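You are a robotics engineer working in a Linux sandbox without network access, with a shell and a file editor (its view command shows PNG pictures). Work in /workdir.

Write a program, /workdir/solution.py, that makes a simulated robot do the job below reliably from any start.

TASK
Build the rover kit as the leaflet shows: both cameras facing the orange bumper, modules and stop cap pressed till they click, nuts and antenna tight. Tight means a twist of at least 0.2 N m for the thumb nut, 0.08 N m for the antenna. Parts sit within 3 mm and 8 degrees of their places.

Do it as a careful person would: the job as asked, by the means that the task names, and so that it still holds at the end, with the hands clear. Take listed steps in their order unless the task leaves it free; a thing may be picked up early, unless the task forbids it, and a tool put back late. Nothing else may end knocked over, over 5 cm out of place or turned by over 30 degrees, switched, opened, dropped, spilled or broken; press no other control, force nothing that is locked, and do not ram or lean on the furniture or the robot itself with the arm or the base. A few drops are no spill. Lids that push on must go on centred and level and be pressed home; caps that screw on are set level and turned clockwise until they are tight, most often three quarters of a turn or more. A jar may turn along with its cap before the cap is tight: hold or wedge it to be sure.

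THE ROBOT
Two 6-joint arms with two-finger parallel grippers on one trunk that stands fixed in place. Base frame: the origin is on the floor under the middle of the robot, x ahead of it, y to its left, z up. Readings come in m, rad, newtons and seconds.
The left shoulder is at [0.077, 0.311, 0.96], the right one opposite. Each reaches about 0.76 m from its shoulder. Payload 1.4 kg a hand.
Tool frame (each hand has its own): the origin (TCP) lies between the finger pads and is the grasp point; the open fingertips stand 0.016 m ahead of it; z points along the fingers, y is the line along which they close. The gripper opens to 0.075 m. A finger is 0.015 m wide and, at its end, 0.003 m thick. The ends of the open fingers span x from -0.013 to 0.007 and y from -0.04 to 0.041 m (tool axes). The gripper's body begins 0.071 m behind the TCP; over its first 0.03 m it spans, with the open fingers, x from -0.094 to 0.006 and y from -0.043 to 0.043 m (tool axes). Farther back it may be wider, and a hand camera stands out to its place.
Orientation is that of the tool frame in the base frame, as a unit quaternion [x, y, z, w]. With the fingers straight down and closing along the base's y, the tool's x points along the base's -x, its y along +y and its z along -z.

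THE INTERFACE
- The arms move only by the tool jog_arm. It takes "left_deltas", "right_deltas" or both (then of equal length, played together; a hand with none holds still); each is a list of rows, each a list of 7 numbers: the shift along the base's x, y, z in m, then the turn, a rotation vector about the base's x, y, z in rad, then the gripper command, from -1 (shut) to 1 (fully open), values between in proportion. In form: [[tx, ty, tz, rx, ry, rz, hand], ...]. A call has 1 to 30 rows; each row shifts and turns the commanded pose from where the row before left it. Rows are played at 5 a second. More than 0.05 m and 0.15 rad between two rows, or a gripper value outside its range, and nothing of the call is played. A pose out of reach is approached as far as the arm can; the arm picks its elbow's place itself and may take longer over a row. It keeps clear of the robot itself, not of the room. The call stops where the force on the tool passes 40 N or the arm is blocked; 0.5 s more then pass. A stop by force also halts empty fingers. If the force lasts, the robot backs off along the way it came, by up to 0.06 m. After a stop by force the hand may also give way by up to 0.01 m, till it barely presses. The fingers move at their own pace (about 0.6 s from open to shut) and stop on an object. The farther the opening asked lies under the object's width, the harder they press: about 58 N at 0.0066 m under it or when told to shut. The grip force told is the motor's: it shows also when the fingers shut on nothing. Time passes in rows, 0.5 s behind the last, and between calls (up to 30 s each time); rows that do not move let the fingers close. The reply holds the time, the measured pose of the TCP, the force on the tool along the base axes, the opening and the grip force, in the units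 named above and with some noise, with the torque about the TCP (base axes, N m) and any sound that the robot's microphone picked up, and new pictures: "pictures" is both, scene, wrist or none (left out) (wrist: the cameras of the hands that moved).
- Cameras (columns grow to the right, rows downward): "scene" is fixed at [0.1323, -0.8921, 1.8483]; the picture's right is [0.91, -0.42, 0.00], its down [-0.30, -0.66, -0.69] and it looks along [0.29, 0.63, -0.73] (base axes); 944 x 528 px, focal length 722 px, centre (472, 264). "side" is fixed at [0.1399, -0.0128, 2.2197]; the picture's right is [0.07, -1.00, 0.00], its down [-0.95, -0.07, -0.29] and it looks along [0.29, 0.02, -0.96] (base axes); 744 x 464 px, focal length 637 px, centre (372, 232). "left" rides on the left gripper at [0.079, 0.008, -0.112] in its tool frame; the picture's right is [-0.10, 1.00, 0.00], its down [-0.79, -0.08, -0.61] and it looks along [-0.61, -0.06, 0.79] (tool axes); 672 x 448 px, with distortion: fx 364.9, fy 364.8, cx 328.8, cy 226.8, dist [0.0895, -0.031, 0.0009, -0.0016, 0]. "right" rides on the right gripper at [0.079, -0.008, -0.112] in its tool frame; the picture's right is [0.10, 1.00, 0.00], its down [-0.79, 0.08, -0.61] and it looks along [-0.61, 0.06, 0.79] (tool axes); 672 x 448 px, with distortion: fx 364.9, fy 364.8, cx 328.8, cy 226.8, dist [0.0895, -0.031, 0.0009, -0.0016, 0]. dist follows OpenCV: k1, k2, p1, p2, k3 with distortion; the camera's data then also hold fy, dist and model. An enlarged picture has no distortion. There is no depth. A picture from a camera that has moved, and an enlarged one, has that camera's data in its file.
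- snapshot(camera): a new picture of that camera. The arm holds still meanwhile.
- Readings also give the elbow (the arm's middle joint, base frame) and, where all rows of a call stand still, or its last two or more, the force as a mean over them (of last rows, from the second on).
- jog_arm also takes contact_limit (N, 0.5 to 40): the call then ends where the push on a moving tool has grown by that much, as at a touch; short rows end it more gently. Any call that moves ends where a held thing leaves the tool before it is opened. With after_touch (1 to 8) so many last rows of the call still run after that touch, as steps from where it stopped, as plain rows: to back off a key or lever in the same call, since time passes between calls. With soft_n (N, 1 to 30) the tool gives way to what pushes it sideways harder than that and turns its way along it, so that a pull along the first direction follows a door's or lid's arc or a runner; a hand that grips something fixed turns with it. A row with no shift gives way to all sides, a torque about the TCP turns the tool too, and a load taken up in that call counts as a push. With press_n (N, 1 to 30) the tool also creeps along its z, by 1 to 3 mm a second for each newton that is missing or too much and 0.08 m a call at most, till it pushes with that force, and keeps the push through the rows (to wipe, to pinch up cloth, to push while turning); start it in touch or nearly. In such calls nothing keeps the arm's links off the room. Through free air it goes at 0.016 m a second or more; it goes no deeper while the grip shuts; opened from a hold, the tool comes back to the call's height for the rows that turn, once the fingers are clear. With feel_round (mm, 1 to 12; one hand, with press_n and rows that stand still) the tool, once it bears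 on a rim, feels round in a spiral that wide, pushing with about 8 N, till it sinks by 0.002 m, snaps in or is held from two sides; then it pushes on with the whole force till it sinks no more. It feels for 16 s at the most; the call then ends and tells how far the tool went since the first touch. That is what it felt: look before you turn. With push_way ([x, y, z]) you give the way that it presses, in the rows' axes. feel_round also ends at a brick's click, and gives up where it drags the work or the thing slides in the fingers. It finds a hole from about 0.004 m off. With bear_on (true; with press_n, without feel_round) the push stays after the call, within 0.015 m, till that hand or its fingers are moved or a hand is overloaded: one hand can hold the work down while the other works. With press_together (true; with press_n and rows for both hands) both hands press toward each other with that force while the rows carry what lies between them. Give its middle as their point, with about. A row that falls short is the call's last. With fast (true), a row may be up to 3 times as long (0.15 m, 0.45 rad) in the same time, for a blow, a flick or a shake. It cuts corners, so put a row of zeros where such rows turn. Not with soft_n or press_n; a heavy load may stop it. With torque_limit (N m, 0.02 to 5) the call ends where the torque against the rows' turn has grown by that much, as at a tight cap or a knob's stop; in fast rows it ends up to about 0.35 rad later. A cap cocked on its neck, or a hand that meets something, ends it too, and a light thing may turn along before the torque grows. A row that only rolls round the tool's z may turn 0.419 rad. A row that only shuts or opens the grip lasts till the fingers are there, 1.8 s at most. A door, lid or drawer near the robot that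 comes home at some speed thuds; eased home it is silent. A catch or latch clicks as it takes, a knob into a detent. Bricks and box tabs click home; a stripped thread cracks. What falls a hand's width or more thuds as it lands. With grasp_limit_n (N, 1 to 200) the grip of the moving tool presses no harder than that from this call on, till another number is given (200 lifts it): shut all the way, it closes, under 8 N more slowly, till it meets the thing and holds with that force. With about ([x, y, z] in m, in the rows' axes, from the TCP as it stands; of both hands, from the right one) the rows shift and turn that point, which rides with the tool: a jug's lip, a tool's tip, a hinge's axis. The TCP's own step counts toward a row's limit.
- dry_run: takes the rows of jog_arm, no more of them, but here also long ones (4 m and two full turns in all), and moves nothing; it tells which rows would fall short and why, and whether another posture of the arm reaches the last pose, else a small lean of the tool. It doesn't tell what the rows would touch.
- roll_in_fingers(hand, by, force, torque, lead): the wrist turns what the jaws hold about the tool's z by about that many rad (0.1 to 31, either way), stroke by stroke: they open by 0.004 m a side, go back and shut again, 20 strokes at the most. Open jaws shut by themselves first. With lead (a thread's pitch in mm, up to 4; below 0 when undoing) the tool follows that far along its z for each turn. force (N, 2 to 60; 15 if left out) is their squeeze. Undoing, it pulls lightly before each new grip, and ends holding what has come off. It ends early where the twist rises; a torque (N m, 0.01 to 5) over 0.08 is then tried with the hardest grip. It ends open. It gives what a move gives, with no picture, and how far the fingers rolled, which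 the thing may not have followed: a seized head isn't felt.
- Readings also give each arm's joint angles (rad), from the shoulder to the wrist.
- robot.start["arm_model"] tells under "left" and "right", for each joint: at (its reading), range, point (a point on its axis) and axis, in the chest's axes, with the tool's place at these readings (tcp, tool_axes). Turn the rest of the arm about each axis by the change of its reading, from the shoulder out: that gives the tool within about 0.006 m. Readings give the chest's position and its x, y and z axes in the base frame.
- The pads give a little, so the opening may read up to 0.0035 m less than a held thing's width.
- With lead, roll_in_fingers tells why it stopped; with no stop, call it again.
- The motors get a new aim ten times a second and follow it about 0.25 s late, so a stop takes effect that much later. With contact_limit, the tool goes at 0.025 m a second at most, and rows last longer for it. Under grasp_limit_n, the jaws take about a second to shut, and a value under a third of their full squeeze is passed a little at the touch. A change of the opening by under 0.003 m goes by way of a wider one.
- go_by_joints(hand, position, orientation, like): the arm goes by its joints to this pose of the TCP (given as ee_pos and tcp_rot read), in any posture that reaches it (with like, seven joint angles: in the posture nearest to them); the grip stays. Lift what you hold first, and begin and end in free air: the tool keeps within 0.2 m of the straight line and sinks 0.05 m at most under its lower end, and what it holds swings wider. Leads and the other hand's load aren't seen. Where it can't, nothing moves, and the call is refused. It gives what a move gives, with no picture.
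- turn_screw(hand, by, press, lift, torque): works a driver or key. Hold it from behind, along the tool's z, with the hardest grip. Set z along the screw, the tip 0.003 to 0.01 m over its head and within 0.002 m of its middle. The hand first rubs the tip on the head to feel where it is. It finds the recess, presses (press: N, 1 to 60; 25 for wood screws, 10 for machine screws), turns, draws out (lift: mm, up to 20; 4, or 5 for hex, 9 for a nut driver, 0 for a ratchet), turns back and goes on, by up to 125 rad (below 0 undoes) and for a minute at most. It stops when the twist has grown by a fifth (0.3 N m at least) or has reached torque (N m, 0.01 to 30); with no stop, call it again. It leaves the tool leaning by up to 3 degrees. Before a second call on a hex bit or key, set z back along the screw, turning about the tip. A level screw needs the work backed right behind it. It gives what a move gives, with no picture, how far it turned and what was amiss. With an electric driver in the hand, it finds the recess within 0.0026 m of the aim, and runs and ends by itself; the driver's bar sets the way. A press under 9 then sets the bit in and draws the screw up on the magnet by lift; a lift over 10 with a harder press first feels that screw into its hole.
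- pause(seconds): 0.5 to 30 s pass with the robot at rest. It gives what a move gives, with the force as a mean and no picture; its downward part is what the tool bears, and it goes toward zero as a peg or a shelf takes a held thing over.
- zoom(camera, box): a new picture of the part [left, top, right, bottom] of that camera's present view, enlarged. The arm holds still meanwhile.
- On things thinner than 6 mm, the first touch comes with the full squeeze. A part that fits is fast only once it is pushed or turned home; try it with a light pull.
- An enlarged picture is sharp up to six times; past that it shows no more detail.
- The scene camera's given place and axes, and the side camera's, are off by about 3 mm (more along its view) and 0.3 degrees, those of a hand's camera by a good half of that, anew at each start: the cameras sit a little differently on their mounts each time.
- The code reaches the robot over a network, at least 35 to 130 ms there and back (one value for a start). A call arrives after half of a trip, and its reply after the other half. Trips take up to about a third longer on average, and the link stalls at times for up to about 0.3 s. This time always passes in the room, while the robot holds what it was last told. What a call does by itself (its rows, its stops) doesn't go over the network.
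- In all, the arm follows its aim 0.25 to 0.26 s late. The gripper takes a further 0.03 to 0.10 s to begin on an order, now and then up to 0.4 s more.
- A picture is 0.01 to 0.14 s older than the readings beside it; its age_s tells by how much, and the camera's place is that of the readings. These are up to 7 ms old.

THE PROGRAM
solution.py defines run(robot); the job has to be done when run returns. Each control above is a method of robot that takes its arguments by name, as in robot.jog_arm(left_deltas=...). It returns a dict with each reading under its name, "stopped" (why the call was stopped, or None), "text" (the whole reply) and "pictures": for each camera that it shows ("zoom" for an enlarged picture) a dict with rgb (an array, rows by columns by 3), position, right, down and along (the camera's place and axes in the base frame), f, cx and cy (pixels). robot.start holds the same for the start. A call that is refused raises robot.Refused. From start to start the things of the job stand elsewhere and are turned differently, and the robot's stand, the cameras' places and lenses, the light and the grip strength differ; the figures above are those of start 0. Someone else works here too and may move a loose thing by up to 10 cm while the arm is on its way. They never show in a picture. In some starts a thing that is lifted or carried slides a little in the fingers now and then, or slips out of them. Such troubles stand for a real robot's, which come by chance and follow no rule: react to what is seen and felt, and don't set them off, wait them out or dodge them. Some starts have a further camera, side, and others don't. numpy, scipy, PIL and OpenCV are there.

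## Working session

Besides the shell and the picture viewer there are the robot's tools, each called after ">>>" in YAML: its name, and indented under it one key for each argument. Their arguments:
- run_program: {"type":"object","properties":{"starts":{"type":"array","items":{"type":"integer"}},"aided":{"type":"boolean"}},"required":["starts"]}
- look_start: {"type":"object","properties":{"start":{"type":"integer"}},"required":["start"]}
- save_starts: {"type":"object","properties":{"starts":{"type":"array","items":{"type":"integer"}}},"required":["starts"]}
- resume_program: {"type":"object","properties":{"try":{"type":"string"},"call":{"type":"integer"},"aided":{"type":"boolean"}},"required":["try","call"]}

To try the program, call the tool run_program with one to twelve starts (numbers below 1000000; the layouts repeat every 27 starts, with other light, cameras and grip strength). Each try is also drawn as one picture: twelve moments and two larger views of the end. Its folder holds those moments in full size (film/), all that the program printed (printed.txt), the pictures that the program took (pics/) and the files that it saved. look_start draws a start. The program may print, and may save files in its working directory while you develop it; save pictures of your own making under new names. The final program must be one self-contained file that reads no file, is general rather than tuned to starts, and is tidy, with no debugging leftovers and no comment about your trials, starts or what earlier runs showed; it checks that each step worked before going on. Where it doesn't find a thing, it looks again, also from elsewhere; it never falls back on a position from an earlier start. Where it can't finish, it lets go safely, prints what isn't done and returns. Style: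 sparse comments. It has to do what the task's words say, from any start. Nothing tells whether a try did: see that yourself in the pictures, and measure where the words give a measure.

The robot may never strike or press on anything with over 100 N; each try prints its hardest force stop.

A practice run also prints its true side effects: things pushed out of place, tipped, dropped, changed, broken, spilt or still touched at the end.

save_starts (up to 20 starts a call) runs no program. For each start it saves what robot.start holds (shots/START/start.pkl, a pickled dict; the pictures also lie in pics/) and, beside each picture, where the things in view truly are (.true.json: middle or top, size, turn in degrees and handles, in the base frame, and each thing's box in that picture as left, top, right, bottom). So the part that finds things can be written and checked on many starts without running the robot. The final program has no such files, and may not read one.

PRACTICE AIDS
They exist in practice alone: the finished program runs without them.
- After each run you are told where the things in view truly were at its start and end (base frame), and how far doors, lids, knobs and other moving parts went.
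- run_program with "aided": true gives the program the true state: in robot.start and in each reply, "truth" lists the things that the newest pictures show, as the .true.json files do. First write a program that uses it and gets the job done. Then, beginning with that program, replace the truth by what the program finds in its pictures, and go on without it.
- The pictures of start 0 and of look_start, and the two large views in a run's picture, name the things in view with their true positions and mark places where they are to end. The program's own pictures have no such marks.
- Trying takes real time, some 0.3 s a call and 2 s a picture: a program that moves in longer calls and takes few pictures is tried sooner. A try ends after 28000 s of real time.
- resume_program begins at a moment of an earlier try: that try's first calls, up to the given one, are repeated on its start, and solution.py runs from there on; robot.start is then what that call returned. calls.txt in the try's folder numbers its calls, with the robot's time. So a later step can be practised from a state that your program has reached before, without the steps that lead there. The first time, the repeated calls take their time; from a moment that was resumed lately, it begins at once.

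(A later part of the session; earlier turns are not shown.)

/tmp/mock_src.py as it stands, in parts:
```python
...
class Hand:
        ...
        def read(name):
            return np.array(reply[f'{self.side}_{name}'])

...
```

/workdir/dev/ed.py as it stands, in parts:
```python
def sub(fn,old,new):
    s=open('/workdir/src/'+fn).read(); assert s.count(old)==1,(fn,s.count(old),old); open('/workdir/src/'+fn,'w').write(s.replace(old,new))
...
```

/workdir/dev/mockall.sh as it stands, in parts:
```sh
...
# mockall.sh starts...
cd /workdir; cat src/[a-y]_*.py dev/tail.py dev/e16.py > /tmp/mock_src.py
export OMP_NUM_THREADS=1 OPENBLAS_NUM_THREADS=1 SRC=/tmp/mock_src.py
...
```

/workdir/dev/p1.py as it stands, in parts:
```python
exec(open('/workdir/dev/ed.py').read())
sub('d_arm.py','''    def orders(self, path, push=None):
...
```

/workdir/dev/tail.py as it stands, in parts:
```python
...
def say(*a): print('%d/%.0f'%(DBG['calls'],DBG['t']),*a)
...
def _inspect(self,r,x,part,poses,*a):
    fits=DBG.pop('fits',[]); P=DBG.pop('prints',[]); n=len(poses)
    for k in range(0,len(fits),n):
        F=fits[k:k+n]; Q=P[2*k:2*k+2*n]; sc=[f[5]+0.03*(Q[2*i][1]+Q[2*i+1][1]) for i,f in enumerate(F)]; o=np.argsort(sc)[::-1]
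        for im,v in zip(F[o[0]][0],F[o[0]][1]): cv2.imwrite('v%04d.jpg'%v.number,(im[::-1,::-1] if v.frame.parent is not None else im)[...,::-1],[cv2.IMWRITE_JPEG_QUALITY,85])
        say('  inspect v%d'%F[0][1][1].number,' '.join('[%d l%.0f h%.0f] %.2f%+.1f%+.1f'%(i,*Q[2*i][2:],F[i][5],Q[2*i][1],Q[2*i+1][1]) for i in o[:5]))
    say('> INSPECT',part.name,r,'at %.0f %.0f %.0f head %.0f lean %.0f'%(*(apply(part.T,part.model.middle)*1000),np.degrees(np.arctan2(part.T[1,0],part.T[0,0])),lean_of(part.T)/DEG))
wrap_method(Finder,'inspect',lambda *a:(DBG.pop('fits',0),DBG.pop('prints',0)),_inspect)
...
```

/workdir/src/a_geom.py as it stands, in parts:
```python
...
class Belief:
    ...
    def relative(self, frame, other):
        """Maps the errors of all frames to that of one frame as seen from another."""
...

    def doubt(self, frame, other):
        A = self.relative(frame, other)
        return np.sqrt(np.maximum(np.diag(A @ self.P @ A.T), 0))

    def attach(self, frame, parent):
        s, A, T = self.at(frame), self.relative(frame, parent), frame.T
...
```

```bash
cd /workdir && cat src/d_arm.py src/e_rig.py
```

```text
# ---------------------------------------------------------------- the arms

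# With all joints at zero the upper arm stands upright and the fingers point ahead.
JOINT_STEPS = np.array([[0, 0, 0], [0.02, 0, 0], [0, 0, 0.264], [0.245, 0, 0.06], [0.0739, 0, 0], [0, 0, 0]])
JOINT_AXES = np.array([[0, 0, 1], [0, 1, 0], [0, 1, 0], [0, 1, 0], [0, 0, 1], [1, 0, 0]], float)
AHEAD = np.array([[0, 0, 1], [0, 1, 0], [-1, 0, 0]], float)
WRIST = np.array([-0.044, 0, -0.1664])
LOWEST = np.array([-1.6, -1.535, -1.25, -1.535, -1.535, -2.059])
HIGHEST = np.array([1.6, 2.059, 1.483, 1.535, 1.535, 2.059])
STIFFNESS = np.array([80, 80, 80, 10, 10, 10.0])
FRICTION = np.array([2.0, 7.2, 4.5, 4.4, 3.2, 3.0]) * 1e-3
FLEX = np.array([0, 1.0, 0.5, 4.5, 8.5, 0]) * 1e-3
OFFSETS = np.array([8, 8, 10, 32, 28, 65]) * 1e-3
USUAL = np.array([0, 0.75, -0.3, 1.12, 0, 0])
PLAY = 2.1e-3
OPEN = 0.075
MOST_OFF = spread(8, 12, 1.5, 1.5)
LIMBS = (Model().box(0, 0, 80, 90, -40, 305, FINGER, ''),
         Model().hull([(x, y, z + h) for x, z in ((-40, 20), (275, 60)) for y in (-35, 35) for h in (-35, 35)], FINGER),
         Model().box(38, 0, 135, 70, -30, 75, FINGER, ''))


def aim(heading, tilt, roll=0.0):
    """Tool orientation: fingers tilted from straight down toward a heading, then rolled."""
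    return turn((0, 0, heading)) @ turn((0, np.pi / 2 - tilt, 0)) @ AHEAD @ turn((0, 0, roll))


def links(q):
    """The frame of each link at its joint, from the arm's root."""
    T, frames = np.eye(4), []
    for step, axis, angle in zip(JOINT_STEPS, JOINT_AXES, q):
        T = T @ pose(step, turn(axis * angle))
        frames.append(T)
    return np.array(frames)


def forward(q):
    """The tool's pose, and each joint's point and axis."""
    frames = links(q)
    return frames[-1] @ pose(-AHEAD @ WRIST, AHEAD), frames[:, :3, 3], np.einsum('nij,nj->ni', frames[:, :3, :3], JOINT_AXES)


def jacobian(q):
    T, points, axes = forward(q)
    return np.vstack([np.cross(axes, T[:3, 3] - points).T, axes.T])


def inverse(T):
    """Joint angles with the elbow up; it is straight for a pose out of reach."""
    w = apply(T, WRIST)
    heading = np.arctan2(w[1], w[0])
    R = turn((0, 0, -heading)) @ T[:3, :3] @ AHEAD.T
    pitch, side = np.arctan2(-R[2, 0], R[0, 0]), np.arcsin(np.clip(R[1, 0], -1, 1))
    pitch += 2 * np.pi * (pitch < -np.pi / 2)
    r, z = np.hypot(w[0], w[1]) - 0.02 - 0.0739 * np.cos(pitch), w[2] + 0.0739 * np.sin(pitch)
    upper, fore = 0.264, np.hypot(0.245, 0.06)
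    c = (r * r + z * z - upper ** 2 - fore ** 2) / (2 * upper * fore)
    bend = np.arccos(np.clip(c, -1, 1))
    shoulder = np.arctan2(r, z) - np.arctan2(fore * np.sin(bend), upper + fore * np.cos(bend))
    elbow = bend - np.arctan2(0.245, 0.06)
    return np.array([heading, shoulder, elbow, pitch - shoulder - elbow, side, np.arctan2(-R[1, 2], R[1, 1])])


def sag(q):
    T, points, axes = forward(q)
    return FLEX * (np.cross(apply(T, (-0.035, 0, -0.1)) - points, -7.85 * UP) * axes).sum(1)


def gap(A, B):
    """The shift and the rotation vector, in base axes, that lead from one pose to another."""
    return np.r_[B[:3, 3] - A[:3, 3], rotvec(B[:3, :3] @ A[:3, :3].T)]


def displaced(T, d):
    return pose(T[:3, 3] + d[:3], turn(d[3:]) @ T[:3, :3])


def steps(A, B, step, angle=0.12):
    d = gap(A, B)
    n = int(max(1, np.ceil(np.linalg.norm(d[:3]) / step), np.ceil(np.linalg.norm(d[3:]) / angle)))
    return [between(A, B, (i + 1) / n) for i in range(n)]


class Flange(Frame):
    """The tool's place by the joints; its errors are the joints' offsets."""

    def __init__(self, root):
        super().__init__(parent=root)
        self.offsets = np.zeros(6)

    def bend(self, angles):
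        self.angles = angles
        self.local = forward(angles + self.offsets)[0]
        self.gain = adjoint(pose(R=self.local[:3, :3].T)) @ jacobian(angles + self.offsets)

    def nudge(self, d):
        self.offsets = self.offsets + d
        self.bend(self.angles)


class Hand:
    def __init__(self, side, start, belief):
        self.side, self.belief, self.sign = side, belief, 1 if side == 'left' else -1
        self.origin = pose(np.array(start['chest position']) + (0.06, 0.3 * self.sign, 0))
        self.root = Frame(self.origin.copy())
        self.flange = Flange(self.root)
        self.tool = Body('gripper', None, parent=self.flange)
        self.q, self.play, self.held, self.span = None, 0.0, None, 0.0
        self.note(start)
        self.mount = inv(self.origin @ forward(self.q)[0]) @ camera_pose(start['pictures'][side])
        self.camera = Frame(self.mount.copy(), self.tool)
        self.grip = OPEN
        self.stopped()
        self.mistrust(1)
        belief.loosen(self.camera, spread(1.5, 1.5, 0.18, 0.18))
        belief.loosen(self.tool, spread(0.4, 0.4, 0.12, 0.12))

    @property
    def T(self):
        return self.tool.T

    def mistrust(self, scale):
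        """Allows for offsets in the joints. They turn the tool, but hardly shift it in the usual posture."""
        A = np.diag(OFFSETS * (1, 1, 1, scale, scale, scale ** 0.5))
        self.belief.widen([self.root, self.flange], np.vstack([-jacobian(USUAL)[:3] @ A, np.zeros((3, 6)), A]))
        self.belief.loosen(self.root, spread(2.5 * scale, 2 * scale, 0.5, 0.2), axes=self.origin @ pose(forward(USUAL)[0][:3, 3]))

    def note(self, reply):
        """Takes in the readings; the pose refines the coarser joint angles."""
        def read(name):
            return np.array(reply[f'{self.side}_{name}'])

        q = read('joint angles')[[0, 1, 3, 4, 5, 6]] - (0, 0, np.pi / 2, 0, np.pi / 2, 0)
        q *= (-self.sign, 1, 1, 1, self.sign, -self.sign)
        weight = np.array([5, 5, 5, 0.4, 0.4, 0.4])
        J = weight[:, None] * jacobian(q)
        d = gap(self.origin @ forward(q)[0], pose(read('ee_pos'), Rotation.from_quat(read('tcp_rot')).as_matrix()))
        self.moved(q + np.linalg.solve(J.T @ J + np.eye(6), J.T @ (weight * d)))
        self.width = float(read('grip_width'))
        self.tool.model = gripper_model(round(self.width, 3))

    def moved(self, q):
        if self.q is not None:
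            self.play = np.clip(self.play - (q - self.q)[0], -PLAY, PLAY)
            way = np.abs(q - self.q).max()
            if way > 0.003:
                keep = np.exp(-way / 0.6)
                self.tool.local = twist(keep * untwist(self.tool.local))
                self.belief.loosen(self.tool, np.sqrt(1 - keep ** 2) * spread(0.5, 0.5, 0.12, 0.12), keep)
                self.belief.loosen(self.tool, np.r_[np.zeros(5), 0.3 * PLAY], axes=self.origin)
        self.q = q
        self.flange.bend(q + sag(q) + (self.play, 0, 0, 0, 0, 0))

    def joints(self, T):
        """The joint angles that truly put the tool there, and the room left to their limits."""
        true = inverse(inv(self.root.T) @ T @ inv(self.tool.local))
        q = true - self.flange.offsets
        q = q - sag(q)
        return q, min((q - LOWEST).min(), (HIGHEST - q).min(), true[2] - LOWEST[2]) - 0.02

    def shape(self, T=None, width=None):
        """The arm and what it holds as solids: as it stands, or with the tool at T."""
        q = self.q if T is None else self.joints(T)[0]
        T = self.T if T is None else T
        bodies = [Body('gripper', gripper_model(round(self.width if width is None else width, 3)), T)]
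        bodies += [Body('limb', m, self.origin @ frame) for m, frame in zip(LIMBS, links(q)[1:])]
        return bodies + ([Body(self.held.name, self.held.model, T @ self.held.local)] if self.held else [])

    def orders(self, path, push=None, paced=True):
        """Poses to command along a path, ahead of it by friction, by play and by what loads (force, torque) bend."""
        last, play, orders = self.q + (self.play, 0, 0, 0, 0, 0), self.play, []
        for T, load in zip(path, np.broadcast_to(0.0 if push is None else push, (len(path), 6))):
            q = self.joints(T)[0]
            if self.held:
                weight = 9.81 * MASS[self.held.name] * UP
                load = load + np.r_[weight, np.cross(apply(T @ self.held.local, self.held.model.middle) - T[:3, 3], weight)]
            self.lead = np.clip(self.lead + (q - last) / 0.001, -1, 1)
            play = np.clip(play - (q - last)[0] * PLAY / 0.001, -PLAY, PLAY)
            self.aimed = q - (play, 0, 0, 0, 0, 0)
            ahead = self.aimed + self.lead * FRICTION + jacobian(q).T @ load / STIFFNESS
            # An outstretched arm sways if its elbow has to hurry.
            n = 1 + int(paced * abs(q - last)[2] / np.interp(min(q[2], last[2]), (-0.85, -0.2), (0.055, 0.25)))
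            orders += [displaced(forward(ahead + (last - q) * i / n)[0], -self.offset) for i in range(n)][::-1]
            last = q
        return orders

    def rows(self, orders):
        """Rows for a list of poses to command; a number among them sets the grip."""
        rows = []
        for order in orders:
            if np.isscalar(order):
                self.grip, order = order, self.order
            d = gap(self.order, order)
            n = int(max(1, np.ceil(np.linalg.norm(d[:3]) / 0.0495), np.ceil(np.linalg.norm(d[3:]) / 0.148)))
            rows += [[*map(float, d / n), float(np.clip(2 * self.grip / OPEN - 1, -1, 1))]] * n
            self.order = order
        return rows

    def learn(self):
        """After a move through free air: how far the tool comes to rest off its orders."""
        miss = np.interp(self.q[2], (-1.05, -0.75), (0.15, 0.45)) * gap(forward(self.aimed)[0], forward(self.q)[0])
        if self.jolted:
            self.order, self.jolted = displaced(self.order, 2 * miss), self.q[2] < -0.9
        else:
            self.offset = np.clip(self.offset + miss, -MOST_OFF, MOST_OFF)

    def stopped(self, jolted=False):
        """The commanded pose is now the measured one; only roughly so if the arm has sprung back or swung on."""
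        self.order, self.offset, self.lead, self.jolted = forward(self.q)[0], np.zeros(6), np.zeros(6), jolted
# ---------------------------------------------------------------- looking and moving

class Failed(Exception):
    pass


class NoWay(Failed):
    """The arm has no clear way to its goal."""


class Lost(Failed):
    """A part is not where it was thought to be."""

    def __init__(self, part, how='is not where it was'):
        super().__init__(f'the {part.name} {how}')


TABLE = Body('bench', Model().box(700, 0, 630, 2400, 680, 740, None, ''))
UNKNOWN = Body('unknown', Model().box(620, 0, 440, 1100, 740, 905, None, ''))


@lru_cache(None)
def surroundings(right, left):
    """Where other things lie: behind the kit, and beyond these bounds (mm) on its two sides."""
    model = Model().box(620, right - 300, 470, 600, 740, 785, None, '').box(620, left + 240, 470, 480, 740, 800, None, '')
    return Body('surroundings', model.box(960, 0, 260, 2400, 740, 1050, None, ''))


class Rig:
    def __init__(self, robot):
        self.robot, self.belief, self.parts = robot, Belief(), []
        start = robot.start
        self.hands = [Hand(side, start, self.belief) for side in ('left', 'right')]
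        self.left, self.right = self.hands
        self.cameras = {h.side: Camera(h.side, start['pictures'][h.side], h.camera) for h in self.hands}
        for name in ('scene', 'side'):
            if name in start['pictures']:
                frame = Frame(camera_pose(start['pictures'][name]))
                self.belief.loosen(frame, spread(3, 5, 0.3, 0.3))
                self.cameras[name] = Camera(name, start['pictures'][name], frame)
        self.clicked, self.resting, self.stop = False, True, ''
        self.middle, self.fallen = 0.0, None

    def other(self, hand):
        return self.right if hand is self.left else self.left

    def named(self, name, index=0):
        return [b for b in self.parts if b.name == name][index]

    def holder(self, part):
        return next((h for h in self.hands if h.held is part), None)

    def scene(self):
        return [b for b in self.parts if b is not UNKNOWN] + [b for h in self.hands for b in [h.tool] + h.shape()[1:4]]

    def beyond(self):
        ys = np.round([self.middle / MM] + [b.local[1, 3] / MM for b in self.parts if b.parent is None], -1)
        return surroundings(min(ys[0] - 490, ys.min() - 50), max(ys[0] + 510, ys.max() + 90))

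    def obstacles(self, hand, ignore=()):
        return [b for b in self.parts + [TABLE, self.beyond()] if b is not hand.held and b not in ignore]

    def picture(self, name, point, size):
        camera = self.cameras[name]
        if not self.resting:
            self.call('pause', seconds=0.5)
        pic = self.listen(self.robot.zoom(camera=name, box=camera.box(point, size)))['pictures']['zoom']
        for hand in self.hands:
            if hand.side == name:
                hand.moved(inverse(inv(hand.origin) @ camera_pose(pic) @ inv(hand.mount)))
        if camera.gain is None:
            camera.gain = View(pic, camera.frame).balance()
        return View(pic, camera.frame, 1.0 if camera.gain is None else camera.gain)

    def listen(self, reply):
        for line in reply['text'].splitlines():
            for sound in re.findall('snap|click|pop', line) if line.startswith('heard') else []:
                self.clicked = sound != 'pop'
        return reply

    def call(self, name, **arguments):
        reply = self.listen(getattr(self.robot, name)(**arguments))
        self.resting = name == 'pause'
        for hand in self.hands:
            hand.note(reply)
        return reply

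    def play(self, orders, **options):
        """Sends orders ({hand: list}); gives False if the robot stopped on the way."""
        rows = {hand: hand.rows(o) for hand, o in orders.items()}
        n = max(map(len, rows.values()))
        for r in rows.values():
            r += [[0.0] * 6 + r[-1][6:]] * (n - len(r))
        for i in range(0, n, 30):
            reply = self.call('jog_arm', **{f'{h.side}_deltas': r[i:i + 30] for h, r in rows.items()}, **options)
            self.stop = reply['stopped'] or ''.join(line for line in reply['text'].splitlines() if 'out of reach' in line)
            if self.stop:
                for hand in self.hands:
                    if hand in rows or f'{hand.side} hand' in self.stop:
                        hand.stopped('torque' not in self.stop)
                if any(hand.held for hand in self.hands):
                    self.call('pause', seconds=0.6)
                break
        for hand in self.hands:
            if hand.held and hand.grip == 0 and hand.width < min(0.4 * hand.span, 0.004):
                part, hand.held = hand.held, None
                self.belief.attach(part, None)
                raise Lost(part, 'slipped out')
        return not self.stop

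    def follow(self, hand, path, push=None, **options):
        done = self.play({hand: hand.orders(path, push)}, **options)
        if done and push is None:
            hand.learn()
        return done

    def move(self, hand, goal, step=0.02):
        return self.follow(hand, steps(hand.T, goal, step))

    def settle(self, hand, goal, within=0.6 * MM, tries=4):
        for _ in range(tries):
            d = gap(hand.T, goal)
            if np.linalg.norm(d[:3] * (1, 1, 0.5)) < within and np.linalg.norm(d[3:]) < 12 * within:
                break
            self.move(hand, goal)

    def grip(self, hand, width, force=200):
        hand.grip = width
        return self.play({hand: [hand.order]}, grasp_limit_n=force)

    def room(self, hand, T, width=None, ignore=(), most=0.02):
        shape = hand.shape(T, width)
        return clearance(shape[:1] + shape[2:], self.obstacles(hand, ignore), most)

    def apart(self, hand, T):
        return clearance(hand.shape(T), self.other(hand).shape(), 0.05)

    def route(self, hand, goal, width, margin):
        """Waypoints from where the hand stands to a pose, clear of everything; None if there is no way."""
        start, others = hand.T, self.other(hand).shape()
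        ends = [(T[:3, 3], self.room(hand, T, w), self.apart(hand, T)) for T, w in ((start, hand.width), (goal, width))]
        least = min(0.03, hand.joints(start)[1] - 0.005)

        def free(T):
            far = [np.linalg.norm(T[:3, 3] - end[0]) for end in ends]
            room, apart = (min(k * margin, *(end[k] + 0.2 * max(0, d - 0.02) for end, d in zip(ends, far))) - MM for k in (1, 2))
            wide = max(width, hand.width) if min(far) > 0.05 else hand.width if far[0] < far[1] else width
            return (hand.joints(T)[1] > least and self.room(hand, T, wide, most=room) >= room
                    and clearance(hand.shape(T), others, apart) >= apart)

        def clear(A, B):
            path = steps(A, B, 0.012, 0.08)
            return all(free(T) for k in (0, 4, 2, 6, 1, 5, 3, 7) for T in path[::-1][k::8])

        nodes = []
        for T in (start, goal):
            offsets = [(-back, 0, up) for up in (0, 0.025, 0.05, 0.09, 0.14, 0.2) for back in (0, 0.04, 0.09, 0.16) if up or back]
            offsets += [(ahead, side, up) for up in (0.01, 0.1) for ahead, side in ((0, -0.03), (0, 0.03), (0.03, 0))]
            nodes += [shifted(T, turn(heading_of(T) * UP) @ d) for d in offsets]
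        for heading in np.radians([-30, -5, 20]) * hand.sign:
            for far, high in ((0.33, 0.0), (0.45, 0.05), (0.5, 0.12)):
                nodes.append(pose(apply(hand.origin, (far * np.cos(heading), far * np.sin(heading), high)), aim(heading, 2 * far - 0.1)))
        nodes = [start, goal] + [T for T in nodes if hand.joints(T)[1] > 0.1]
        places, ways = np.array([T[:3, 3] for T in nodes]), np.array([T[:3, :3].ravel() for T in nodes])
        turns = cdist(ways, ways)
        cost = np.where(turns < 2.6, cdist(places, places) + 0.05 * turns + 0.03, np.inf)
        good = {0, 1}
        for _ in range(900):
            before = dijkstra(cost, indices=1, return_predecessors=True)[1]
            if before[0] < 0:
                return None
            chain = [0]
            while chain[-1] != 1:
                chain.append(before[chain[-1]])
            for item in chain + list(zip(chain, chain[1:])):
                if item not in good:
                    if not (clear(nodes[item[0]], nodes[item[1]]) if isinstance(item, tuple) else free(nodes[item])):
                        cost[item] = cost.T[item] = np.inf
                        break
                    good.add(item)
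            else:
                return [nodes[i] for i in chain]

    def travel(self, hand, goal, width=None, again=True):
        width = hand.width if width is None else width
        for margin in (0.018, 0.010, 0.005) if self.apart(hand, goal) > 0.012 else ():
            route = self.route(hand, goal, width, margin)
            if route:
                break
        else:
            raise NoWay('no clear way for the arm')
        path = []
        for A, B in zip(route, route[1:]):
            n = len(steps(A, B, 1.8 * margin, 0.1)) + 1
            s = (np.arange(n) + 1) / n
            path += [between(A, B, k) for k in 0.55 * s + 0.45 * (1 - np.cos(np.pi * s)) / 2]
        orders = hand.orders(path)
        if abs(width - hand.width) > 0.002:
            old, half, new = ([(0.012 - self.room(hand, T, w, most=0.012)) ** 2 for T in path] for w in np.linspace(hand.width, width, 3))
            k = min(range(1, len(path) + 1), key=lambda k: sum(old[:k]) + sum(half[max(0, k - 2):k]) + sum(new[max(0, k - 2):]))
            orders.insert(k, width)
        if self.play({hand: orders}):
            return hand.learn()
        if 'out of reach' in self.stop and np.linalg.norm(gap(hand.T, goal)[:3]) < 0.012:
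            return
        if not again or 'left the tool' not in self.stop:
            raise NoWay('the arm was stopped')
        self.travel(hand, goal, width, False)

    def viewpoint(self, hand, point, distance, heading, elevation):
        """The tool pose at which the hand's camera sees a point, just clear of the fingertips."""
        R = aim(heading, np.pi / 2 - elevation - 24 * DEG)
        sight = turn((0, 0, heading)) @ (np.cos(elevation), 0, -np.sin(elevation))
        return pose(point - distance * sight - R @ hand.mount[:3, 3], R)

    def bearing(self, hand, point):
        return np.arctan2(point[1] - hand.origin[1, 3], point[0] - hand.origin[0, 3])
```

```bash
cd /workdir && cat src/g_find.py
```

```text
# ---------------------------------------------------------------- finding and following the parts

RACK = (('short spacer', -160), ('short spacer', -115), ('short spacer', -70), ('long spacer', -25), ('long spacer', 20),
        ('long spacer', 65), ('antenna', 110), ('mast', 161.5))
LOOSE = ('base', 'plywood deck', 'top deck', 'rack', 'computer', 'battery', 'driver', 'stereo camera', 'lidar', 'stop cap',
         'nut', 'nut', 'nut')
TURNS = {'stereo camera': (180,), 'driver': (45, -45, 90), **dict.fromkeys(LOOSE[:3], (15, -15, 30, -30, 45, -45, 90, -90, 180))}
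TWO_WAYS = ('driver', 'battery', 'computer')
ROOFS = (('base', 48.3), ('plywood deck', 4.7), ('top deck', 4.7))
LEANS = ((0, 0), (20, 0), (-20, 0), (40, 0), (-40, 0), (0, 15), (0, -15), (0, 30), (0, -30))
DIM, SEEN, GOOD = 0.45, 0.58, 0.64
# The grey deck and the white mast hardly stand out, so less of their outline has to show.
FAINT = {'top deck': 1.22, 'mast': 1.17}
# The plywood deck tips about its two front spacers when the stereo camera is pushed on.
HINGE = np.array([0, -31, 0]) * MM


def laid(part, T, turns):
    """Poses of a part on the same spot as T, each after a turn about the vertical and one about its own axes (degrees)."""
    middle, floor = apply(T, part.model.middle), apply(T, part.model.corners)[:, 2].min()
    heading = np.arctan2(T[1, 0], T[0, 0])
    poses = [pose(middle, turn((heading + yaw * DEG) * UP) @ turn(np.radians([*lean, 0]))) @ pose(-part.model.middle) for yaw, lean in turns]
    return [shifted(A, (floor - apply(A, part.model.corners)[:, 2].min()) * UP) for A in poses]


def postures(name):
    """The ways in which a part may come to rest on a level surface."""
    if name in ROUND:
        return [(yaw, (90, 0)) for yaw in range(0, 360, 30)] + [(0, (0, 0))] + [(0, (180, 0))] * (name in LOOSE)
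    if name == 'driver':
        return [(yaw, (roll, 0)) for yaw in (0, 45, 90, 135) for roll in (0, 90, -90, 128, -128, 180)]
    return [(yaw, (roll, 0)) for yaw in ((0,) if name in TWO_WAYS else (0, 180)) for roll in (0, 90, -90, 180) if name in PRINTS]


class Finder(Planner):
    def track(self, cameras, part, point, size, sigma, axes=None):
        return self.match([self.picture(name, point, size) for name in cameras], part, sigma, axes)

    def loose_deck(self, part):
        """The mounted plywood deck, if work on this part may tip it."""
        deck = self.named('plywood deck')
        return deck if part.name in (deck.name, 'stereo camera') and deck.parent is self.named('base') else None

    def leaps(self, part):
        """Sudden shifts to reckon with, as frames and their new places: the deck tips, a held part slides."""
        deck, leaps = self.loose_deck(part), []
        if deck:
            level = pose(np.array(SEATS[deck.name][1][0]) * MM)
            leaps += [(deck, swung(level, apply(level, HINGE), (a * DEG, 0, 0))) for a in (0, 3.5, 7)]
        if self.holder(part):
            leaps += [(part, shifted(part.local, 0.008 * np.array([np.cos(a), 0, np.sin(a)]))) for a in np.arange(6) * np.pi / 3]
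        return leaps

    def match(self, views, part, sigma, axes=None):
        """Fits a part that may have shifted by sigma, or by more; gives the share of its outline found."""
        start, deck = self.belief.save(), self.loose_deck(part)
        best = -1, 0, 0, start
        trials = [(1, None), (3, None), *((2, leap) for leap in self.leaps(part)), (8, None), (1, None)]
        for i, (wider, leap) in enumerate(trials):
            self.belief.restore(best[3] if i == len(trials) - 1 else start)
            if leap:
                leap[0].local = leap[1]
            self.belief.loosen(part, wider * sigma, axes=axes)
            self.belief.loosen(self.named('base'), (wider - 1) * spread(0.4, 0, 0, 0.3))
            if deck:
                self.belief.loosen(deck, np.r_[0, 0, 0, 0.6 * wider * DEG, 0, 0], axes=deck.T @ pose(HINGE))
            for hand in self.hands:
                self.belief.loosen(hand.tool, (wider - 1) * spread(0.5, 0.5, 0.1, 0.1))
            edges = fit(self.belief, views, self.parts, self.scene())
            share, whole = support(edges, part)[0], support(edges)[0]
            twins = [b for b in self.parts if b.name == part.name and np.linalg.norm(gap(b.T, part.T)[:2]) < 0.012]
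            if (share + whole) / 2 > best[0] + 0.04 and len(twins) == 1:
                best = (share + whole) / 2, min(share, whole + 0.25), whole, self.belief.save()
            if best[1] > 0.68 and best[2] > (0.7 if deck else GOOD):
                break
        share = best[1] * FAINT.get(part.name, 1)
        self.belief.restore(best[3] if share > DIM else start)
        return share

    def size_of(self, part):
        return float(np.clip(2 * part.model.radius + 0.03, 0.09, 0.3))

    def sight(self, hands, part, side, up=0, lean=0):
        """Measures where a part lies."""
        sigma = spread(side, up, lean, 0 if part.name in ROUND else side)
        return self.track([h.side for h in hands], part, apply(part.T, part.model.middle), self.size_of(part), sigma, pose(part.T[:3, 3]))

    def watch(self, hands, part, slide=0.5):
        """Measures how a held part lies in the fingers; gives whether it was seen."""
        sigma = slide * np.array([MM, 0.3 * MM, MM, 0.5 * DEG, 2 * DEG, 0.5 * DEG])
        point = apply(part.T, part.model.middle * (1, 1, 0.5))
        share = self.track([h.side for h in hands], part, point, self.size_of(part), sigma, self.holder(part).T)
        return share > DIM or slide < 3 and self.watch(hands, part, 3)

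    def stand_aside(self):
        for hand in self.hands:
            if np.linalg.norm(gap(hand.T, self.aside(hand))[:3]) > 0.02:
                self.approach(hand, self.aside(hand))

    def overlook(self, hand, point, swing, distance=0.34, elevations=(55, 45, 35)):
        for elevation in np.radians(elevations):
            for far in (distance, distance + 0.08):
                V = self.viewpoint(hand, point, far, self.bearing(hand, point) - hand.sign * swing * DEG, elevation)
                if hand.joints(V)[1] > 0.15 and self.room(hand, V) > 0.018:
                    self.approach(hand, V)
                    return True
        return False

    def approach(self, hand, goal, width=None, later=()):
        """Travels to a pose; the other arm gives way if it is near that pose, the later ones or the way there."""
        other = self.other(hand)
        if min(self.apart(hand, T) for T in (goal, *later)) > 0.04:
            with suppress(NoWay):
                return self.travel(hand, goal, width)
        rest = self.rest(other, (hand.T, goal, *later))
        try:
            self.travel(other, rest)
        except NoWay:
            self.travel(hand, self.rest(hand, [other.T]))
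            self.travel(other, rest)
        self.travel(hand, goal, width)

    def confirm(self, part, camera, views, near, reach, deck=None):
        """Tries the places on the bench or on a deck that look like the part; keeps the one where its outline fits best."""
        group = [b for b in self.parts if part in b.chain()]
        others = [b for b in self.parts if b not in group and b.name not in ('bars', 'unknown')]
        start, level = self.belief.save(), deck.T[2, 3] + 5 * MM if deck else BENCH

        def trial(view, T, side, yaw):
            self.belief.restore(start)
            part.parent = deck
            part.put(T @ flat(0, 0, 0, np.pi * (part.name in TWO_WAYS and yaw_of(T) > 0)))
            self.belief.loosen(part, spread(side, 0.1, 0.05, 0 if part.name in ROUND else yaw), keep=0)
            edges = fit(self.belief, [view], group, self.scene())
            share, count = support(edges)
            marks = np.concatenate([e.support() for e in edges]).mean() if count > 25 and clearance([part], others) > -0.002 else -1
            return min(share, marks + 0.1), part.T, self.belief.save()

        def better(old, new, margin):
            return new if new[0] > old[0] + margin else old

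        best = 0, None, None
        for T in candidates(views, part.name, [b for b in self.scene() if b not in group], level, self.middle - 0.48):
            self.belief.restore(start)
            point = apply(T, part.model.middle)
            if near is not None and np.linalg.norm((point - near)[:2]) > reach:
                continue
            if any(b.model.distance(apply(inv(b.T), point[None]), 0.01) < 0.003 for b in others + [self.beyond()] * (near is None)):
                continue
            view = self.picture(camera, point, 2 * part.model.radius + 0.05)
            found = trial(view, T, 6, 2 if part.name == 'rack' else 8)
            for a in TURNS.get(part.name, ()):
                if 0.2 < found[0] < (0.76 if part.name == 'driver' else GOOD):
                    found = better(found, trial(view, T @ flat(0, 0, 0, a * DEG), 6, 8), 0.06 if a == 180 else 0.02)
            for a in (6, -6) * (part.name == 'base'):
                found = better(found, trial(view, found[1] @ flat(0, 0, 0, a * DEG), 2, 1.5), 0.02)
            best = better(best, found, 0)
            if best[0] * FAINT.get(part.name, 1) > GOOD:
                break
        seen = best[0] * FAINT.get(part.name, 1) > SEEN
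        self.belief.restore(best[2] if seen else start)
        return seen

    def tiles(self):
        return [self.picture('scene', np.array([0.6, y, BENCH]), 0.6) for y in (-0.36, 0.36, 0.0)]

    def find(self, part, near=None, reach=0.16):
        """Looks for a part, first with the scene camera, then from the hands."""
        if near is not None and self.confirm(part, 'scene', [self.picture('scene', near, 0.45)], near, reach):
            return
        spots = [near] * 3 if near is not None else []
        spots += [np.array([x, self.middle + y, BENCH])
                  for x, y in ((0.5, -0.32), (0.5, 0.3), (0.65, -0.38), (0.65, 0.33), (0.55, -0.15), (0.55, 0.1))]
        for i, spot in enumerate(spots):
            hand = self.left if spot[1] > 0 else self.right
            if self.overlook(hand, spot, (0, 35, -25)[i % 3]):
                views = [self.picture(hand.side, spot, 1.0)]
                if self.confirm(part, hand.side, views, near if spot is near else None, reach):
                    return
            if i == 0 and near is not None and part.name != 'base' and self.askew(part, near):
                return
        self.stand_aside()
        if not self.confirm(part, 'scene', self.tiles(), None, 0):
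            raise Failed(f'the {part.name} is not to be seen')

    def review(self, camera='scene', views=None):
        """Finds again whatever is no longer where it stood on the bench."""
        views = views or self.tiles()
        for part in [b for b in self.parts if b.name in LOOSE and b.parent is None]:
            start, point = self.belief.save(), apply(part.T, part.model.middle)
            self.belief.loosen(part, spread(1, 0, 0, 0.5))
            share, count = support(fit(self.belief, views, [b for b in self.parts if part in b.chain()], self.scene()))
            self.belief.restore(start)
            if count > 40 and share < DIM:
                if part.name != 'base' or self.track([camera], part, point, 0.3, spread(2, 0, 0, 1.5)) < SEEN:
                    self.confirm(part, camera, views, point, 0.16)

    def spot(self, part, places, hand=None):
        """Looks for a part at these places (parent, pose on it), with the scene camera or from a hand."""
        for parent, local in places:
            point = apply(local if parent is None else parent.T @ local, part.model.middle)
            if hand is None or self.overlook(hand, point, 15, 0.26):
                start, free = self.belief.save(), float(parent is not None)
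                part.parent, part.local = parent, local
                self.belief.loosen(part, spread(0.5, 0.3, 0.2, 0.3), keep=0)
                view = self.picture(hand.side if hand else 'scene', point, self.size_of(part))
                share = self.match([view], part, spread(1.5, free, free, 0 if part.name in ROUND else 1.5))
                if share > SEEN and paint(view, part, self.scene()) > 0.25:
                    return True
                self.belief.restore(start)
        return False

    def screened(self, point):
        """Whether an arm is in the scene camera's line of sight."""
        line = np.linspace(point, self.cameras['scene'].frame.T[:3, 3], 150)
        return any(b.model.distance(apply(inv(b.T), line), 0.03) < 0.02 for hand in self.hands for b in hand.shape())

    def inspect(self, part, poses, slack=0.05):
        """Tries these poses in views from several sides and keeps the best, or else the first; gives whether it fits."""
        point, scores, share = apply(poses[0], part.model.middle), 0.03 * np.eye(len(poses))[0], 0
        hand = self.left if point[1] > 0 else self.right

        def trial(T):
            self.belief.restore(start)
            part.parent, part.local = None, T
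            spins = part.name in ROUND and abs(T[2, 2]) > 0.99
            self.belief.loosen(part, spread(5, 4 * slack, 7 * slack, 0 if spins else 10), keep=0, axes=pose(point))
            share = support(fit(self.belief, views, [part], self.scene(), 2400))[0]
            share *= min(paint(view, part, self.scene()) for view in views) > 0.25
            return share + 0.03 * sum(prints(view, part, self.scene()) for view in views), share, part.T, self.belief.save()

        for swing in (0, 35, -30):
            if self.overlook(hand, point, swing, 0.22, (38, 30, 46, 55)):
                cameras = (hand.side,) if self.screened(point) else ('scene', hand.side)
                views = [self.picture(camera, point, 2 * part.model.radius + 0.05) for camera in cameras]
                start = self.belief.save()
                gains, shares, poses, beliefs = zip(*map(trial, poses))
                scores = scores + gains
                best = int(np.argmax(scores))
                share = shares[best]
                self.belief.restore(beliefs[best] if share > SEEN else start)
                if share < DIM or all(s < scores[best] - 0.08 or np.abs(gap(T, poses[best])).max() < 0.1 for s, T in zip(scores, poses)):
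                    break
        if part.name in TWO_WAYS and part.T[1, 0] > 0:
            self.belief.loosen(part, spread(1.5, 1, 1, 1.5), keep=0)
            part.local = part.local @ flat(0, 0, 0, np.pi)
        return share > SEEN

    def askew(self, part, near):
        """Looks for a part that has toppled, leans against something or lies on the rover."""
        base, wide = self.named('base'), self.picture('scene', near, 0.45)
        roof = max(b.T[2, 3] + z * MM for b in self.parts for name, z in ROOFS if b.name == name and base in b.chain())
        places = [T for level in (BENCH, roof) for T in candidates([wide], part.name, [b for b in self.scene() if b is not part], level, -1, 3)
                  if np.linalg.norm((T[:3, 3] - near)[:2]) < 0.25 and (level == BENCH or np.linalg.norm(gap(T, base.T)[:2]) < 0.1)]
        return any(self.inspect(part, laid(part, T, [(0, lean) for lean in LEANS] + postures(part.name)), 1) for T in places)

    def recover(self, part, places):
        """Finds a lost part: where it was last thought to be, at these places, or wherever it has got to."""
        self.fallen = part
        self.stand_aside()
        self.review()
        point, deck = apply(part.T, part.model.middle), self.named('top deck')
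        if part.parent is None:
            places = [(None, flat(*part.T[:2, 3], BENCH + LOOKS[part.name][6] * MM, yaw_of(part.T))), *places]
        else:
            places = [(part.parent, part.local), *places]
        for hand in (None, self.left if point[1] > 0 else self.right):
            if self.spot(part, places, hand):
                return
            if deck.parent and part.name in ROUND and (hand is None or self.overlook(hand, deck.T[:3, 3], 15, 0.26)):
                camera = hand.side if hand else 'scene'
                if self.confirm(part, camera, [self.picture(camera, deck.T[:3, 3], 0.3)], deck.T[:3, 3], 0.1, deck):
                    return
        self.find(part, point * (1, 1, 0) + BENCH * UP)

    def add(self, name, local=None, parent=None):
        part = Body(name, self.models[name], local, parent)
        self.parts.append(part)
        self.belief.loosen(part, spread(0.7, 0.1, 0.1, 0 if name in ROUND else 1))
        return part

    def recognize(self, hand, point):
        """Fits what the hand's camera sees to the known parts, which tells how the arm's readings are off."""
        views, start = [self.picture(hand.side, point, 1.0)], self.belief.save()
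        best = SEEN, start
        for scale in (0, 2, 3):
            self.belief.restore(start)
            if scale:
                hand.mistrust(scale)
            share = support(fit(self.belief, views, self.parts, self.scene(), 1500 + 2000 * scale))[0]
            if share > best[0] + 0.02 * (best[1] is not start):
                best = share, self.belief.save()
            if best[0] > 0.7:
                break
        self.belief.restore(best[1])
        return best[1] is not start

    def calibrate(self, hand):
        point = np.array([0.56, self.middle - 0.045 + 0.28 * hand.sign, BENCH])
        if not any(self.overlook(hand, point, swing) and self.recognize(hand, point) for swing in (0, 20, -15)):
            raise Failed('the parts are not to be made out from the hand')
        self.review(hand.side, [self.picture(hand.side, point, 1.0)])
        point = apply(self.named('base').T, 0.05 * UP)
        any(self.overlook(hand, point, swing) and self.recognize(hand, point) for swing in (40, 10, 25))

    def survey(self):
        self.models, self.parts = kit_models(), [UNKNOWN]
        self.stand_aside()
        self.parts, views, missing = [], self.tiles(), []
        for name in LOOSE:
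            part = self.add(name, flat(2, 0, 0))
            for small, x in RACK if name == 'rack' else []:
                self.add(small, flat(x * MM, 0, 8 * MM), part)
            if not self.confirm(part, 'scene', views, None, 0):
                missing.append(part)
            self.middle = self.named('base').T[1, 3]
        self.parts += [UNKNOWN] * any(b.name in ('base', 'rack') for b in missing)
        for hand in self.hands:
            self.calibrate(hand)
        for part in missing:
            self.find(part)
            self.middle = self.named('base').T[1, 3]
        self.parts = [b for b in self.parts if b is not UNKNOWN]
        for name in ('plywood deck', 'top deck'):
            self.add('bars', shifted(self.named(name).T, -0.016 * UP))
```

```bash
cd /workdir && for d in runs/034_*; do echo "## $d"; grep -E "  inspect|INSPECT" $d/printed.txt | cut -c1-170; done; grep -n "def paint" -A22 src/c_vision.py; grep -n "def prints" -A28 src/c_vision.py; grep -n "inspect" src/h_work.py src/i_job.py
```

```text
## runs/034_start114
244/315   inspect v244 [0 l0 h-90] 0.78+0.0+2.0 [1 l0 h90] 0.51+1.3+0.0
244/315 > INSPECT stereo camera True at 445 -234 753 head -90 lean 0
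## runs/034_start115
105/138   inspect v105 [0 l1 h-75] 0.75+1.0+1.0 [1 l1 h-75] 0.75+1.0+1.0 [4 l179 h-75] 0.76+0.0+0.0 [3 l90 h-76] 0.38+0.0+0.0 [2 l90 h-76] 0.37+0.0-0.3
105/138 > INSPECT battery True at 509 267 753 head -75 lean 1
256/334   inspect v256 [0 l0 h-105] 0.77+0.0+2.0 [1 l0 h75] 0.60+0.0+0.0
256/334 > INSPECT stereo camera True at 471 -207 753 head -105 lean 0
## runs/034_start116
239/322   inspect v239 [0 l0 h-76] 0.76+0.0+2.0 [1 l0 h104] 0.73+0.0+0.0
239/322 > INSPECT stereo camera True at 475 -178 753 head -76 lean 0
## runs/034_start117
244/320   inspect v244 [0 l0 h-81] 0.77+1.0+2.0 [1 l0 h99] 0.68+0.0+0.0
244/320 > INSPECT stereo camera True at 472 -237 753 head -81 lean 0
507/689   inspect v507 [12 l90 h-9] 0.71+0.0+0.0 [11 l90 h-9] 0.70+0.0+0.0 [22 l169 h-91] 0.56+0.0+0.0 [2 l11 h-90] 0.49+0.0+0.0 [0 l7 h-90] 0.49+0.0+0.0
507/689 > INSPECT nut True at 542 -252 752 head -9 lean 90
511/694   inspect v511 [1 l90 h-9] 0.73+0.0+0.0 [0 l90 h-9] 0.73+0.0+0.0 [2 l90 h4] 0.53+0.0+0.0 [8 l90 h-159] 0.45+0.0+0.0 [5 l90 h102] 0.43+0.0+0.0
511/694 > INSPECT nut True at 542 -251 752 head -9 lean 90
528/721   inspect v528 [13 l0 h92] 0.77+0.0+0.0 [0 l0 h92] 0.77+0.0+0.0 [7 l90 h-89] 0.59+0.0+0.0 [1 l90 h94] 0.55+0.0+0.0 [6 l90 h-123] 0.54+0.0+0.0
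528/721 > INSPECT nut True at 443 -283 748 head 92 lean 0
## runs/034_start118
249/312   inspect v249 [0 l0 h-61] 0.79+1.0+2.0 [1 l0 h119] 0.75+0.0+0.0
249/312 > INSPECT stereo camera True at 462 -254 753 head -61 lean 0
358/485   inspect v358 [0 l0 h-88] 0.87+1.0+1.0 [1 l0 h-88] 0.87+1.0+1.0 [4 l180 h-88] 0.87+0.0+0.0 [2 l90 h-88] 0.44+0.0+1.0 [3 l90 h-89] 0.44+0.0+0.0
358/485 > INSPECT computer True at 613 401 753 head -88 lean 0
372/503   inspect v372 [1 l0 h-77] 0.87+1.0+1.0 [0 l0 h-77] 0.87+1.0+1.0 [4 l180 h-77] 0.87+0.0+0.0 [2 l90 h-77] 0.47-0.4+1.0 [3 l90 h-77] 0.47+0.0+0.0
372/503 > INSPECT computer True at 602 387 753 head -77 lean 0
386/519   inspect v386 [0 l0 h-60] 0.82+1.0+1.0 [1 l0 h-60] 0.82+1.0+1.0 [4 l180 h-60] 0.82+0.0+0.0 [2 l90 h-60] 0.40+1.0+1.0 [3 l90 h-60] 0.40+0.0+0.0
386/519 > INSPECT computer True at 568 398 753 head -60 lean 0
## runs/034_start119
231/323   inspect v231 [0 l0 h-87] 0.76+0.0+1.0 [1 l0 h93] 0.73+0.0+0.0
231/323 > INSPECT stereo camera True at 535 -149 753 head -87 lean 0
## runs/034_start120
228/305   inspect v228 [0 l0 h-96] 0.68+0.0+2.0 [1 l0 h84] 0.62+0.0+0.0
228/305 > INSPECT stereo camera True at 438 -249 753 head -96 lean 0
## runs/034_start121
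90/116   inspect v90 [1 l0 h-77] 0.71+1.0+1.0 [0 l0 h-77] 0.71+1.0+1.0 [4 l180 h-77] 0.72+0.0+0.0 [3 l90 h-77] 0.39+0.0+0.0 [2 l90 h-77] 0.38-1.0-0.7
90/116 > INSPECT battery True at 538 228 753 head -77 lean 0
240/311   inspect v240 [0 l0 h-96] 0.78+0.0+2.0 [1 l0 h84] 0.76+0.0+0.0
240/311 > INSPECT stereo camera True at 469 -232 753 head -96 lean 0
357/505   inspect v357 [0 l0 h-51] 0.85+1.0+1.0 [1 l0 h-51] 0.85+1.0+1.0 [4 l180 h-51] 0.85+0.0+0.0 [3 l90 h-52] 0.40+0.0+0.0 [2 l90 h-52] 0.40-0.3-0.8
357/505 > INSPECT computer True at 598 239 753 head -51 lean 0
568/808   inspect v568 [13 l0 h-90] 0.77+0.0+0.0 [0 l0 h-90] 0.77+0.0+0.0 [3 l90 h-41] 0.48+0.0+0.0 [8 l90 h111] 0.48+0.0+0.0 [7 l90 h91] 0.48+0.0+0.0
568/808 > INSPECT nut True at 571 -287 748 head -90 lean 0
## runs/034_start122
230/305   inspect v230 [0 l0 h-64] 0.77+0.0+2.0 [1 l0 h116] 0.75+0.0+0.0
230/305 > INSPECT stereo camera True at 451 -254 753 head -64 lean 0
## runs/034_start123
255/340   inspect v255 [0 l0 h-82] 0.75+0.0+2.0 [1 l0 h98] 0.71+0.0+0.0
255/340 > INSPECT stereo camera True at 475 -200 753 head -82 lean 0
## runs/034_start124
233/294   inspect v233 [0 l0 h-91] 0.79+0.0+2.0 [1 l0 h89] 0.74+0.0+0.0
233/294 > INSPECT stereo camera True at 431 -252 753 head -91 lean 0
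## runs/034_start125
233/275   inspect v233 [0 l0 h-89] 0.64+0.0+2.0 [1 l0 h91] 0.46+0.0+0.0
233/275 > INSPECT stereo camera False at 430 -266 753 head -89 lean 0
227:def paint(view, body, scene):
228-    """How well the picture shows a body's colours where it should, from 0 to 1."""
229-    eye = view.frame.T[:3, 3]
230-    uv = view.project(apply(body.T, body.model.corners))[0]
231-    uv = np.stack(np.meshgrid(*np.linspace(uv.min(0), uv.max(0), 50).T), -1).reshape(-1, 2)
232-    uv = uv[view.inside(uv)]
233-    _, tone, which = cast([body] + [b for b in scene if b is not body], eye, view.rays(uv))
234-    own = (which >= 0) & (which < 100) & ~np.isnan(tone[:, 0])
235-    if own.sum() < 20:
236-        return 0.5
237-    d = hue_first(tone_of(sample(view.image, uv[None, own])[0]) - tone[own])
238-    return np.exp(-0.5 * (np.linalg.norm(d, axis=1) / 0.45) ** 4).mean()
239-
240-
241-# patches with dark print, lenses or a slot on them: the middle and the two half sides (mm)
242-PRINTS = {
243-    'battery': [((0, 0, 25), (20, 0, 0), (0, 5, 0))],
244-    'computer': [((0, 0, 25), (22, 0, 0), (0, 12, 0))],
245-    'driver': [((0, 0, 20), (14, 0, 0), (0, 10, 0))],
246-    'stereo camera': [((x, -12, 13), (11, 0, 0), (0, 0, 11)) for x in (-31, 31)] + [((0, 0, 0), (0, 8, 0), (16, 0, 0))],
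247-}
248-
249-
250:def prints(view, body, scene):
251-    """The number of a body's printed patches that show where they should, less those that fail to."""
252-    eye, count = view.frame.T[:3, 3], 0
253-    a, b = np.mgrid[-1:1:25j, -1:1:25j].reshape(2, -1, 1)
254-    for middle, u, v in PRINTS.get(body.name, ()):
255-        X = apply(body.T, (middle + a * u + b * v) * MM)
256-        uv = view.project(X)[0]
257-        depth = cast([other for other in scene if other is not body], eye, unit(X - eye), -2 * MM)[0]
258-        seen = view.inside(uv) & (depth > np.linalg.norm(X - eye, axis=1))
259-        if seen.mean() > 0.6 and unit(eye - X.mean(0)) @ body.T[:3, :3] @ unit(np.cross(u, v)) > 0.3:
260-            dark, light = np.percentile(tone_of(sample(view.image, uv[None, seen])[0, :, 1]), (5, 92))
261-            count += np.clip((light - dark - 0.33) / 0.12, -1, 1)
262-    return count
263-
264-
265-class Camera:
266-    def __init__(self, name, pic, frame):
267-        self.name, self.frame, self.f = name, frame, pic['f']
268-        self.centre, self.size = np.array([pic['cx'], pic['cy']]), np.array(pic['rgb'].shape[1::-1])
269-        self.dist, self.gain = pic.get('dist', (0, 0)), None
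270-
271-    def box(self, point, size):
272-        """The part of the picture that shows a ball of this size round a point."""
273-        c = apply(inv(self.frame.T), point)
274-        xy = c[:2] / max(c[2], 0.02)
275-        r = min(xy @ xy, 1.5)
276-        half = self.size / 2 / np.clip(self.size[1] * max(c[2], 0.02) / (self.f * size), 1, 6)
277-        uv = np.clip(self.centre + self.f * xy * (1 + self.dist[0] * r + self.dist[1] * r * r), half, self.size - half)
278-        return [int(round(x)) for x in (*(uv - half), *(uv + half))]
src/h_work.py:342:            if not self.inspect(part, [part.T] + laid(part, part.T, postures(part.name))):
src/h_work.py:355:            self.inspect(part, [part.T, part.T @ flat(0, 0, 0, np.pi)])
```

```bash
cd /workdir && python3 - <<'E'
exec(open('dev/ed.py').read())
sub('a_geom.py','''    def doubt(self, frame, other):
        A = self.relative(frame, other)
        return np.sqrt(np.maximum(np.diag(A @ self.P @ A.T), 0))

''','')
s=open('dev/tail.py').read()
a=s.index("    for k in range(0,len(fits),n):\n        F=fits[k:k+n]"); b=s.index("    say('> INSPECT'")
s=s[:a]+'''    for k in range(0,len(fits),n):
        F=fits[k:k+n]; m=len(F[0][1]); Q,P=P[:m*n],P[m*n:]; sc=[f[5]+0.03*sum(q[1] for q in Q[m*i:m*i+m]) for i,f in enumerate(F)]; o=np.argsort(sc)[::-1]
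        for im,v in zip(F[o[0]][0],F[o[0]][1]): cv2.imwrite('v%04d.jpg'%v.number,(im[::-1,::-1] if v.frame.parent is not None else im)[...,::-1],[cv2.IMWRITE_JPEG_QUALITY,85])
        say('  inspect v%d'%F[0][1][-1].number,' '.join('[%d l%.0f h%.0f] %.2f'%(i,*Q[m*i][2:],F[i][5])+''.join('%+.1f'%q[1] for q in Q[m*i:m*i+m]) for i in o[:5]))
'''+s[b:]
open('dev/tail.py','w').write(s)
E
grep -n "doubt" dev/tail.py dev/e16.py dev/mock.py; (timeout 500 dev/mockall.sh 0 5; dev/ms.sh 0 5; tail -4 /tmp/mock_0.txt | cut -c1-200)
```

```text
######## 0
| 1bas e-24(shift_base) | 2dri 1.00 l t44 h18 e-36(rise) | 3bat 1.00 l t44 h-4 e-6(rise) | 4sho 0.72 r t58 h16 e-45(align) | 5sho 0.81 l t44 h-17 e-28(align) | 6sho 0.81 l t44 h-23 e-32(align) | 7ply 0.37 l t52 h3 > RELAY e-19(pick) | 8ste > INSPECT stereo camera False at 451 -230 753 h-113 lean 0 0.98 r t44 h67 > LEVEL e-31(rise) | 9tur e-19(shift_base) | 10com 0.10 > DRAG 0.73 l t52 h-60 e-44(pick) | 11lon 0.85 l t44 h-28 e-44(align) | 12lon 0.81 r t52 h16 e-49(align) | 13lon 0.83 l t44 h-37 e-5(align) | 14top 1.00 r t44 h1 e-44(align) | 15nut 0.35 r t66 h32 > RELAY > SET_DOWN 1.00 l t44 h-28 > SCREW ARC l 13 29..-67 t56 ARC r 2 11..3 t68 e-47(rise) | 16nut 0.92 r t52 h-10 > SCREW ARC l 2 11..3 t68 ARC r 9 69..5 t68 e-41(align) | 17nut 1.00 r t44 h-6 > SCREW ARC l 18 39..-97 t68 ARC r 16 101..-19 t68 e-33(rise) | 18sto 0.92 r t52 h12 e-43(rise) | 19lid 1.00 r t44 h-5 e-30(rise) | 20ant 0.92 l t52 h-41 > SCREW ARC l 8 5..-51 t56 ARC r 6 58..18 t64 e-50(rise) | 21mas 1.00 l t44 h-91 e-32(rise) ==== end 
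######## 5
| 1bas e-28(shift_base) | 2dri 1.00 l t44 h11 e-27(rise) | 3bat 1.00 l t44 h8 e-0(rise) | 4sho 0.75 r t55 h17 e-42(align) | 5sho 0.82 l t44 h-18 e-20(align) | 6sho 0.81 l t44 h-23 e-20(align) | 7ply 0.37 l t52 h3 > RELAY e-12(align) | 8ste > INSPECT stereo camera False at 443 -212 753 h-101 lean 0 0.98 r t44 h79 > LEVEL e-24(rise) | 9tur e-16(shift_base) | 10com 0.10 > DRAG > RELAY > RAKE > STOW 0.10 > DRAG 0.80 l t36 h-77 e-48(pick) | 11lon 0.85 l t44 h-28 e-35(align) | 12lon 0.83 r t58 h16 e-22(align) | 13lon 0.83 l t44 h-36 e0(align) | 14top 1.00 r t44 h-5 e-34(align) | 15nut 0.31 r t62 h28 > RELAY > SET_DOWN 1.00 l t44 h-26 > SCREW ARC l 14 35..-69 t56 ARC r 2 12..4 t68 e-46(rise) | 16nut 0.96 r t48 h-2 > SCREW ARC l 3 -19..-35 t50 ARC r 10 78..6 t68 e-44(align) | 17nut 1.00 r t44 h-9 > SCREW ARC l 19 45..-99 t50 ARC r 17 106..-22 t68 e-42(rise) | 18sto 0.92 r t48 h11 e-48(align) | 19lid 1.00 r t44 h-5 e-25(rise) | 20ant 0.96 l t48 h-52 > SCREW ARC l 9 11..-53 t56 ARC r 7 63..15 t64 e-49(rise) | 21mas 1.00 l t44 h-85 e-28(pick) ==== end 
682/653 ==== end
686/654 wall {'jog_arm': 0, 'pause': 0, 'zoom': 0} cpu 61
                                                                                                                                                                                                        
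sim 653.5000000000001 calls 483 pics 203 cpu 61.30689835548401
```

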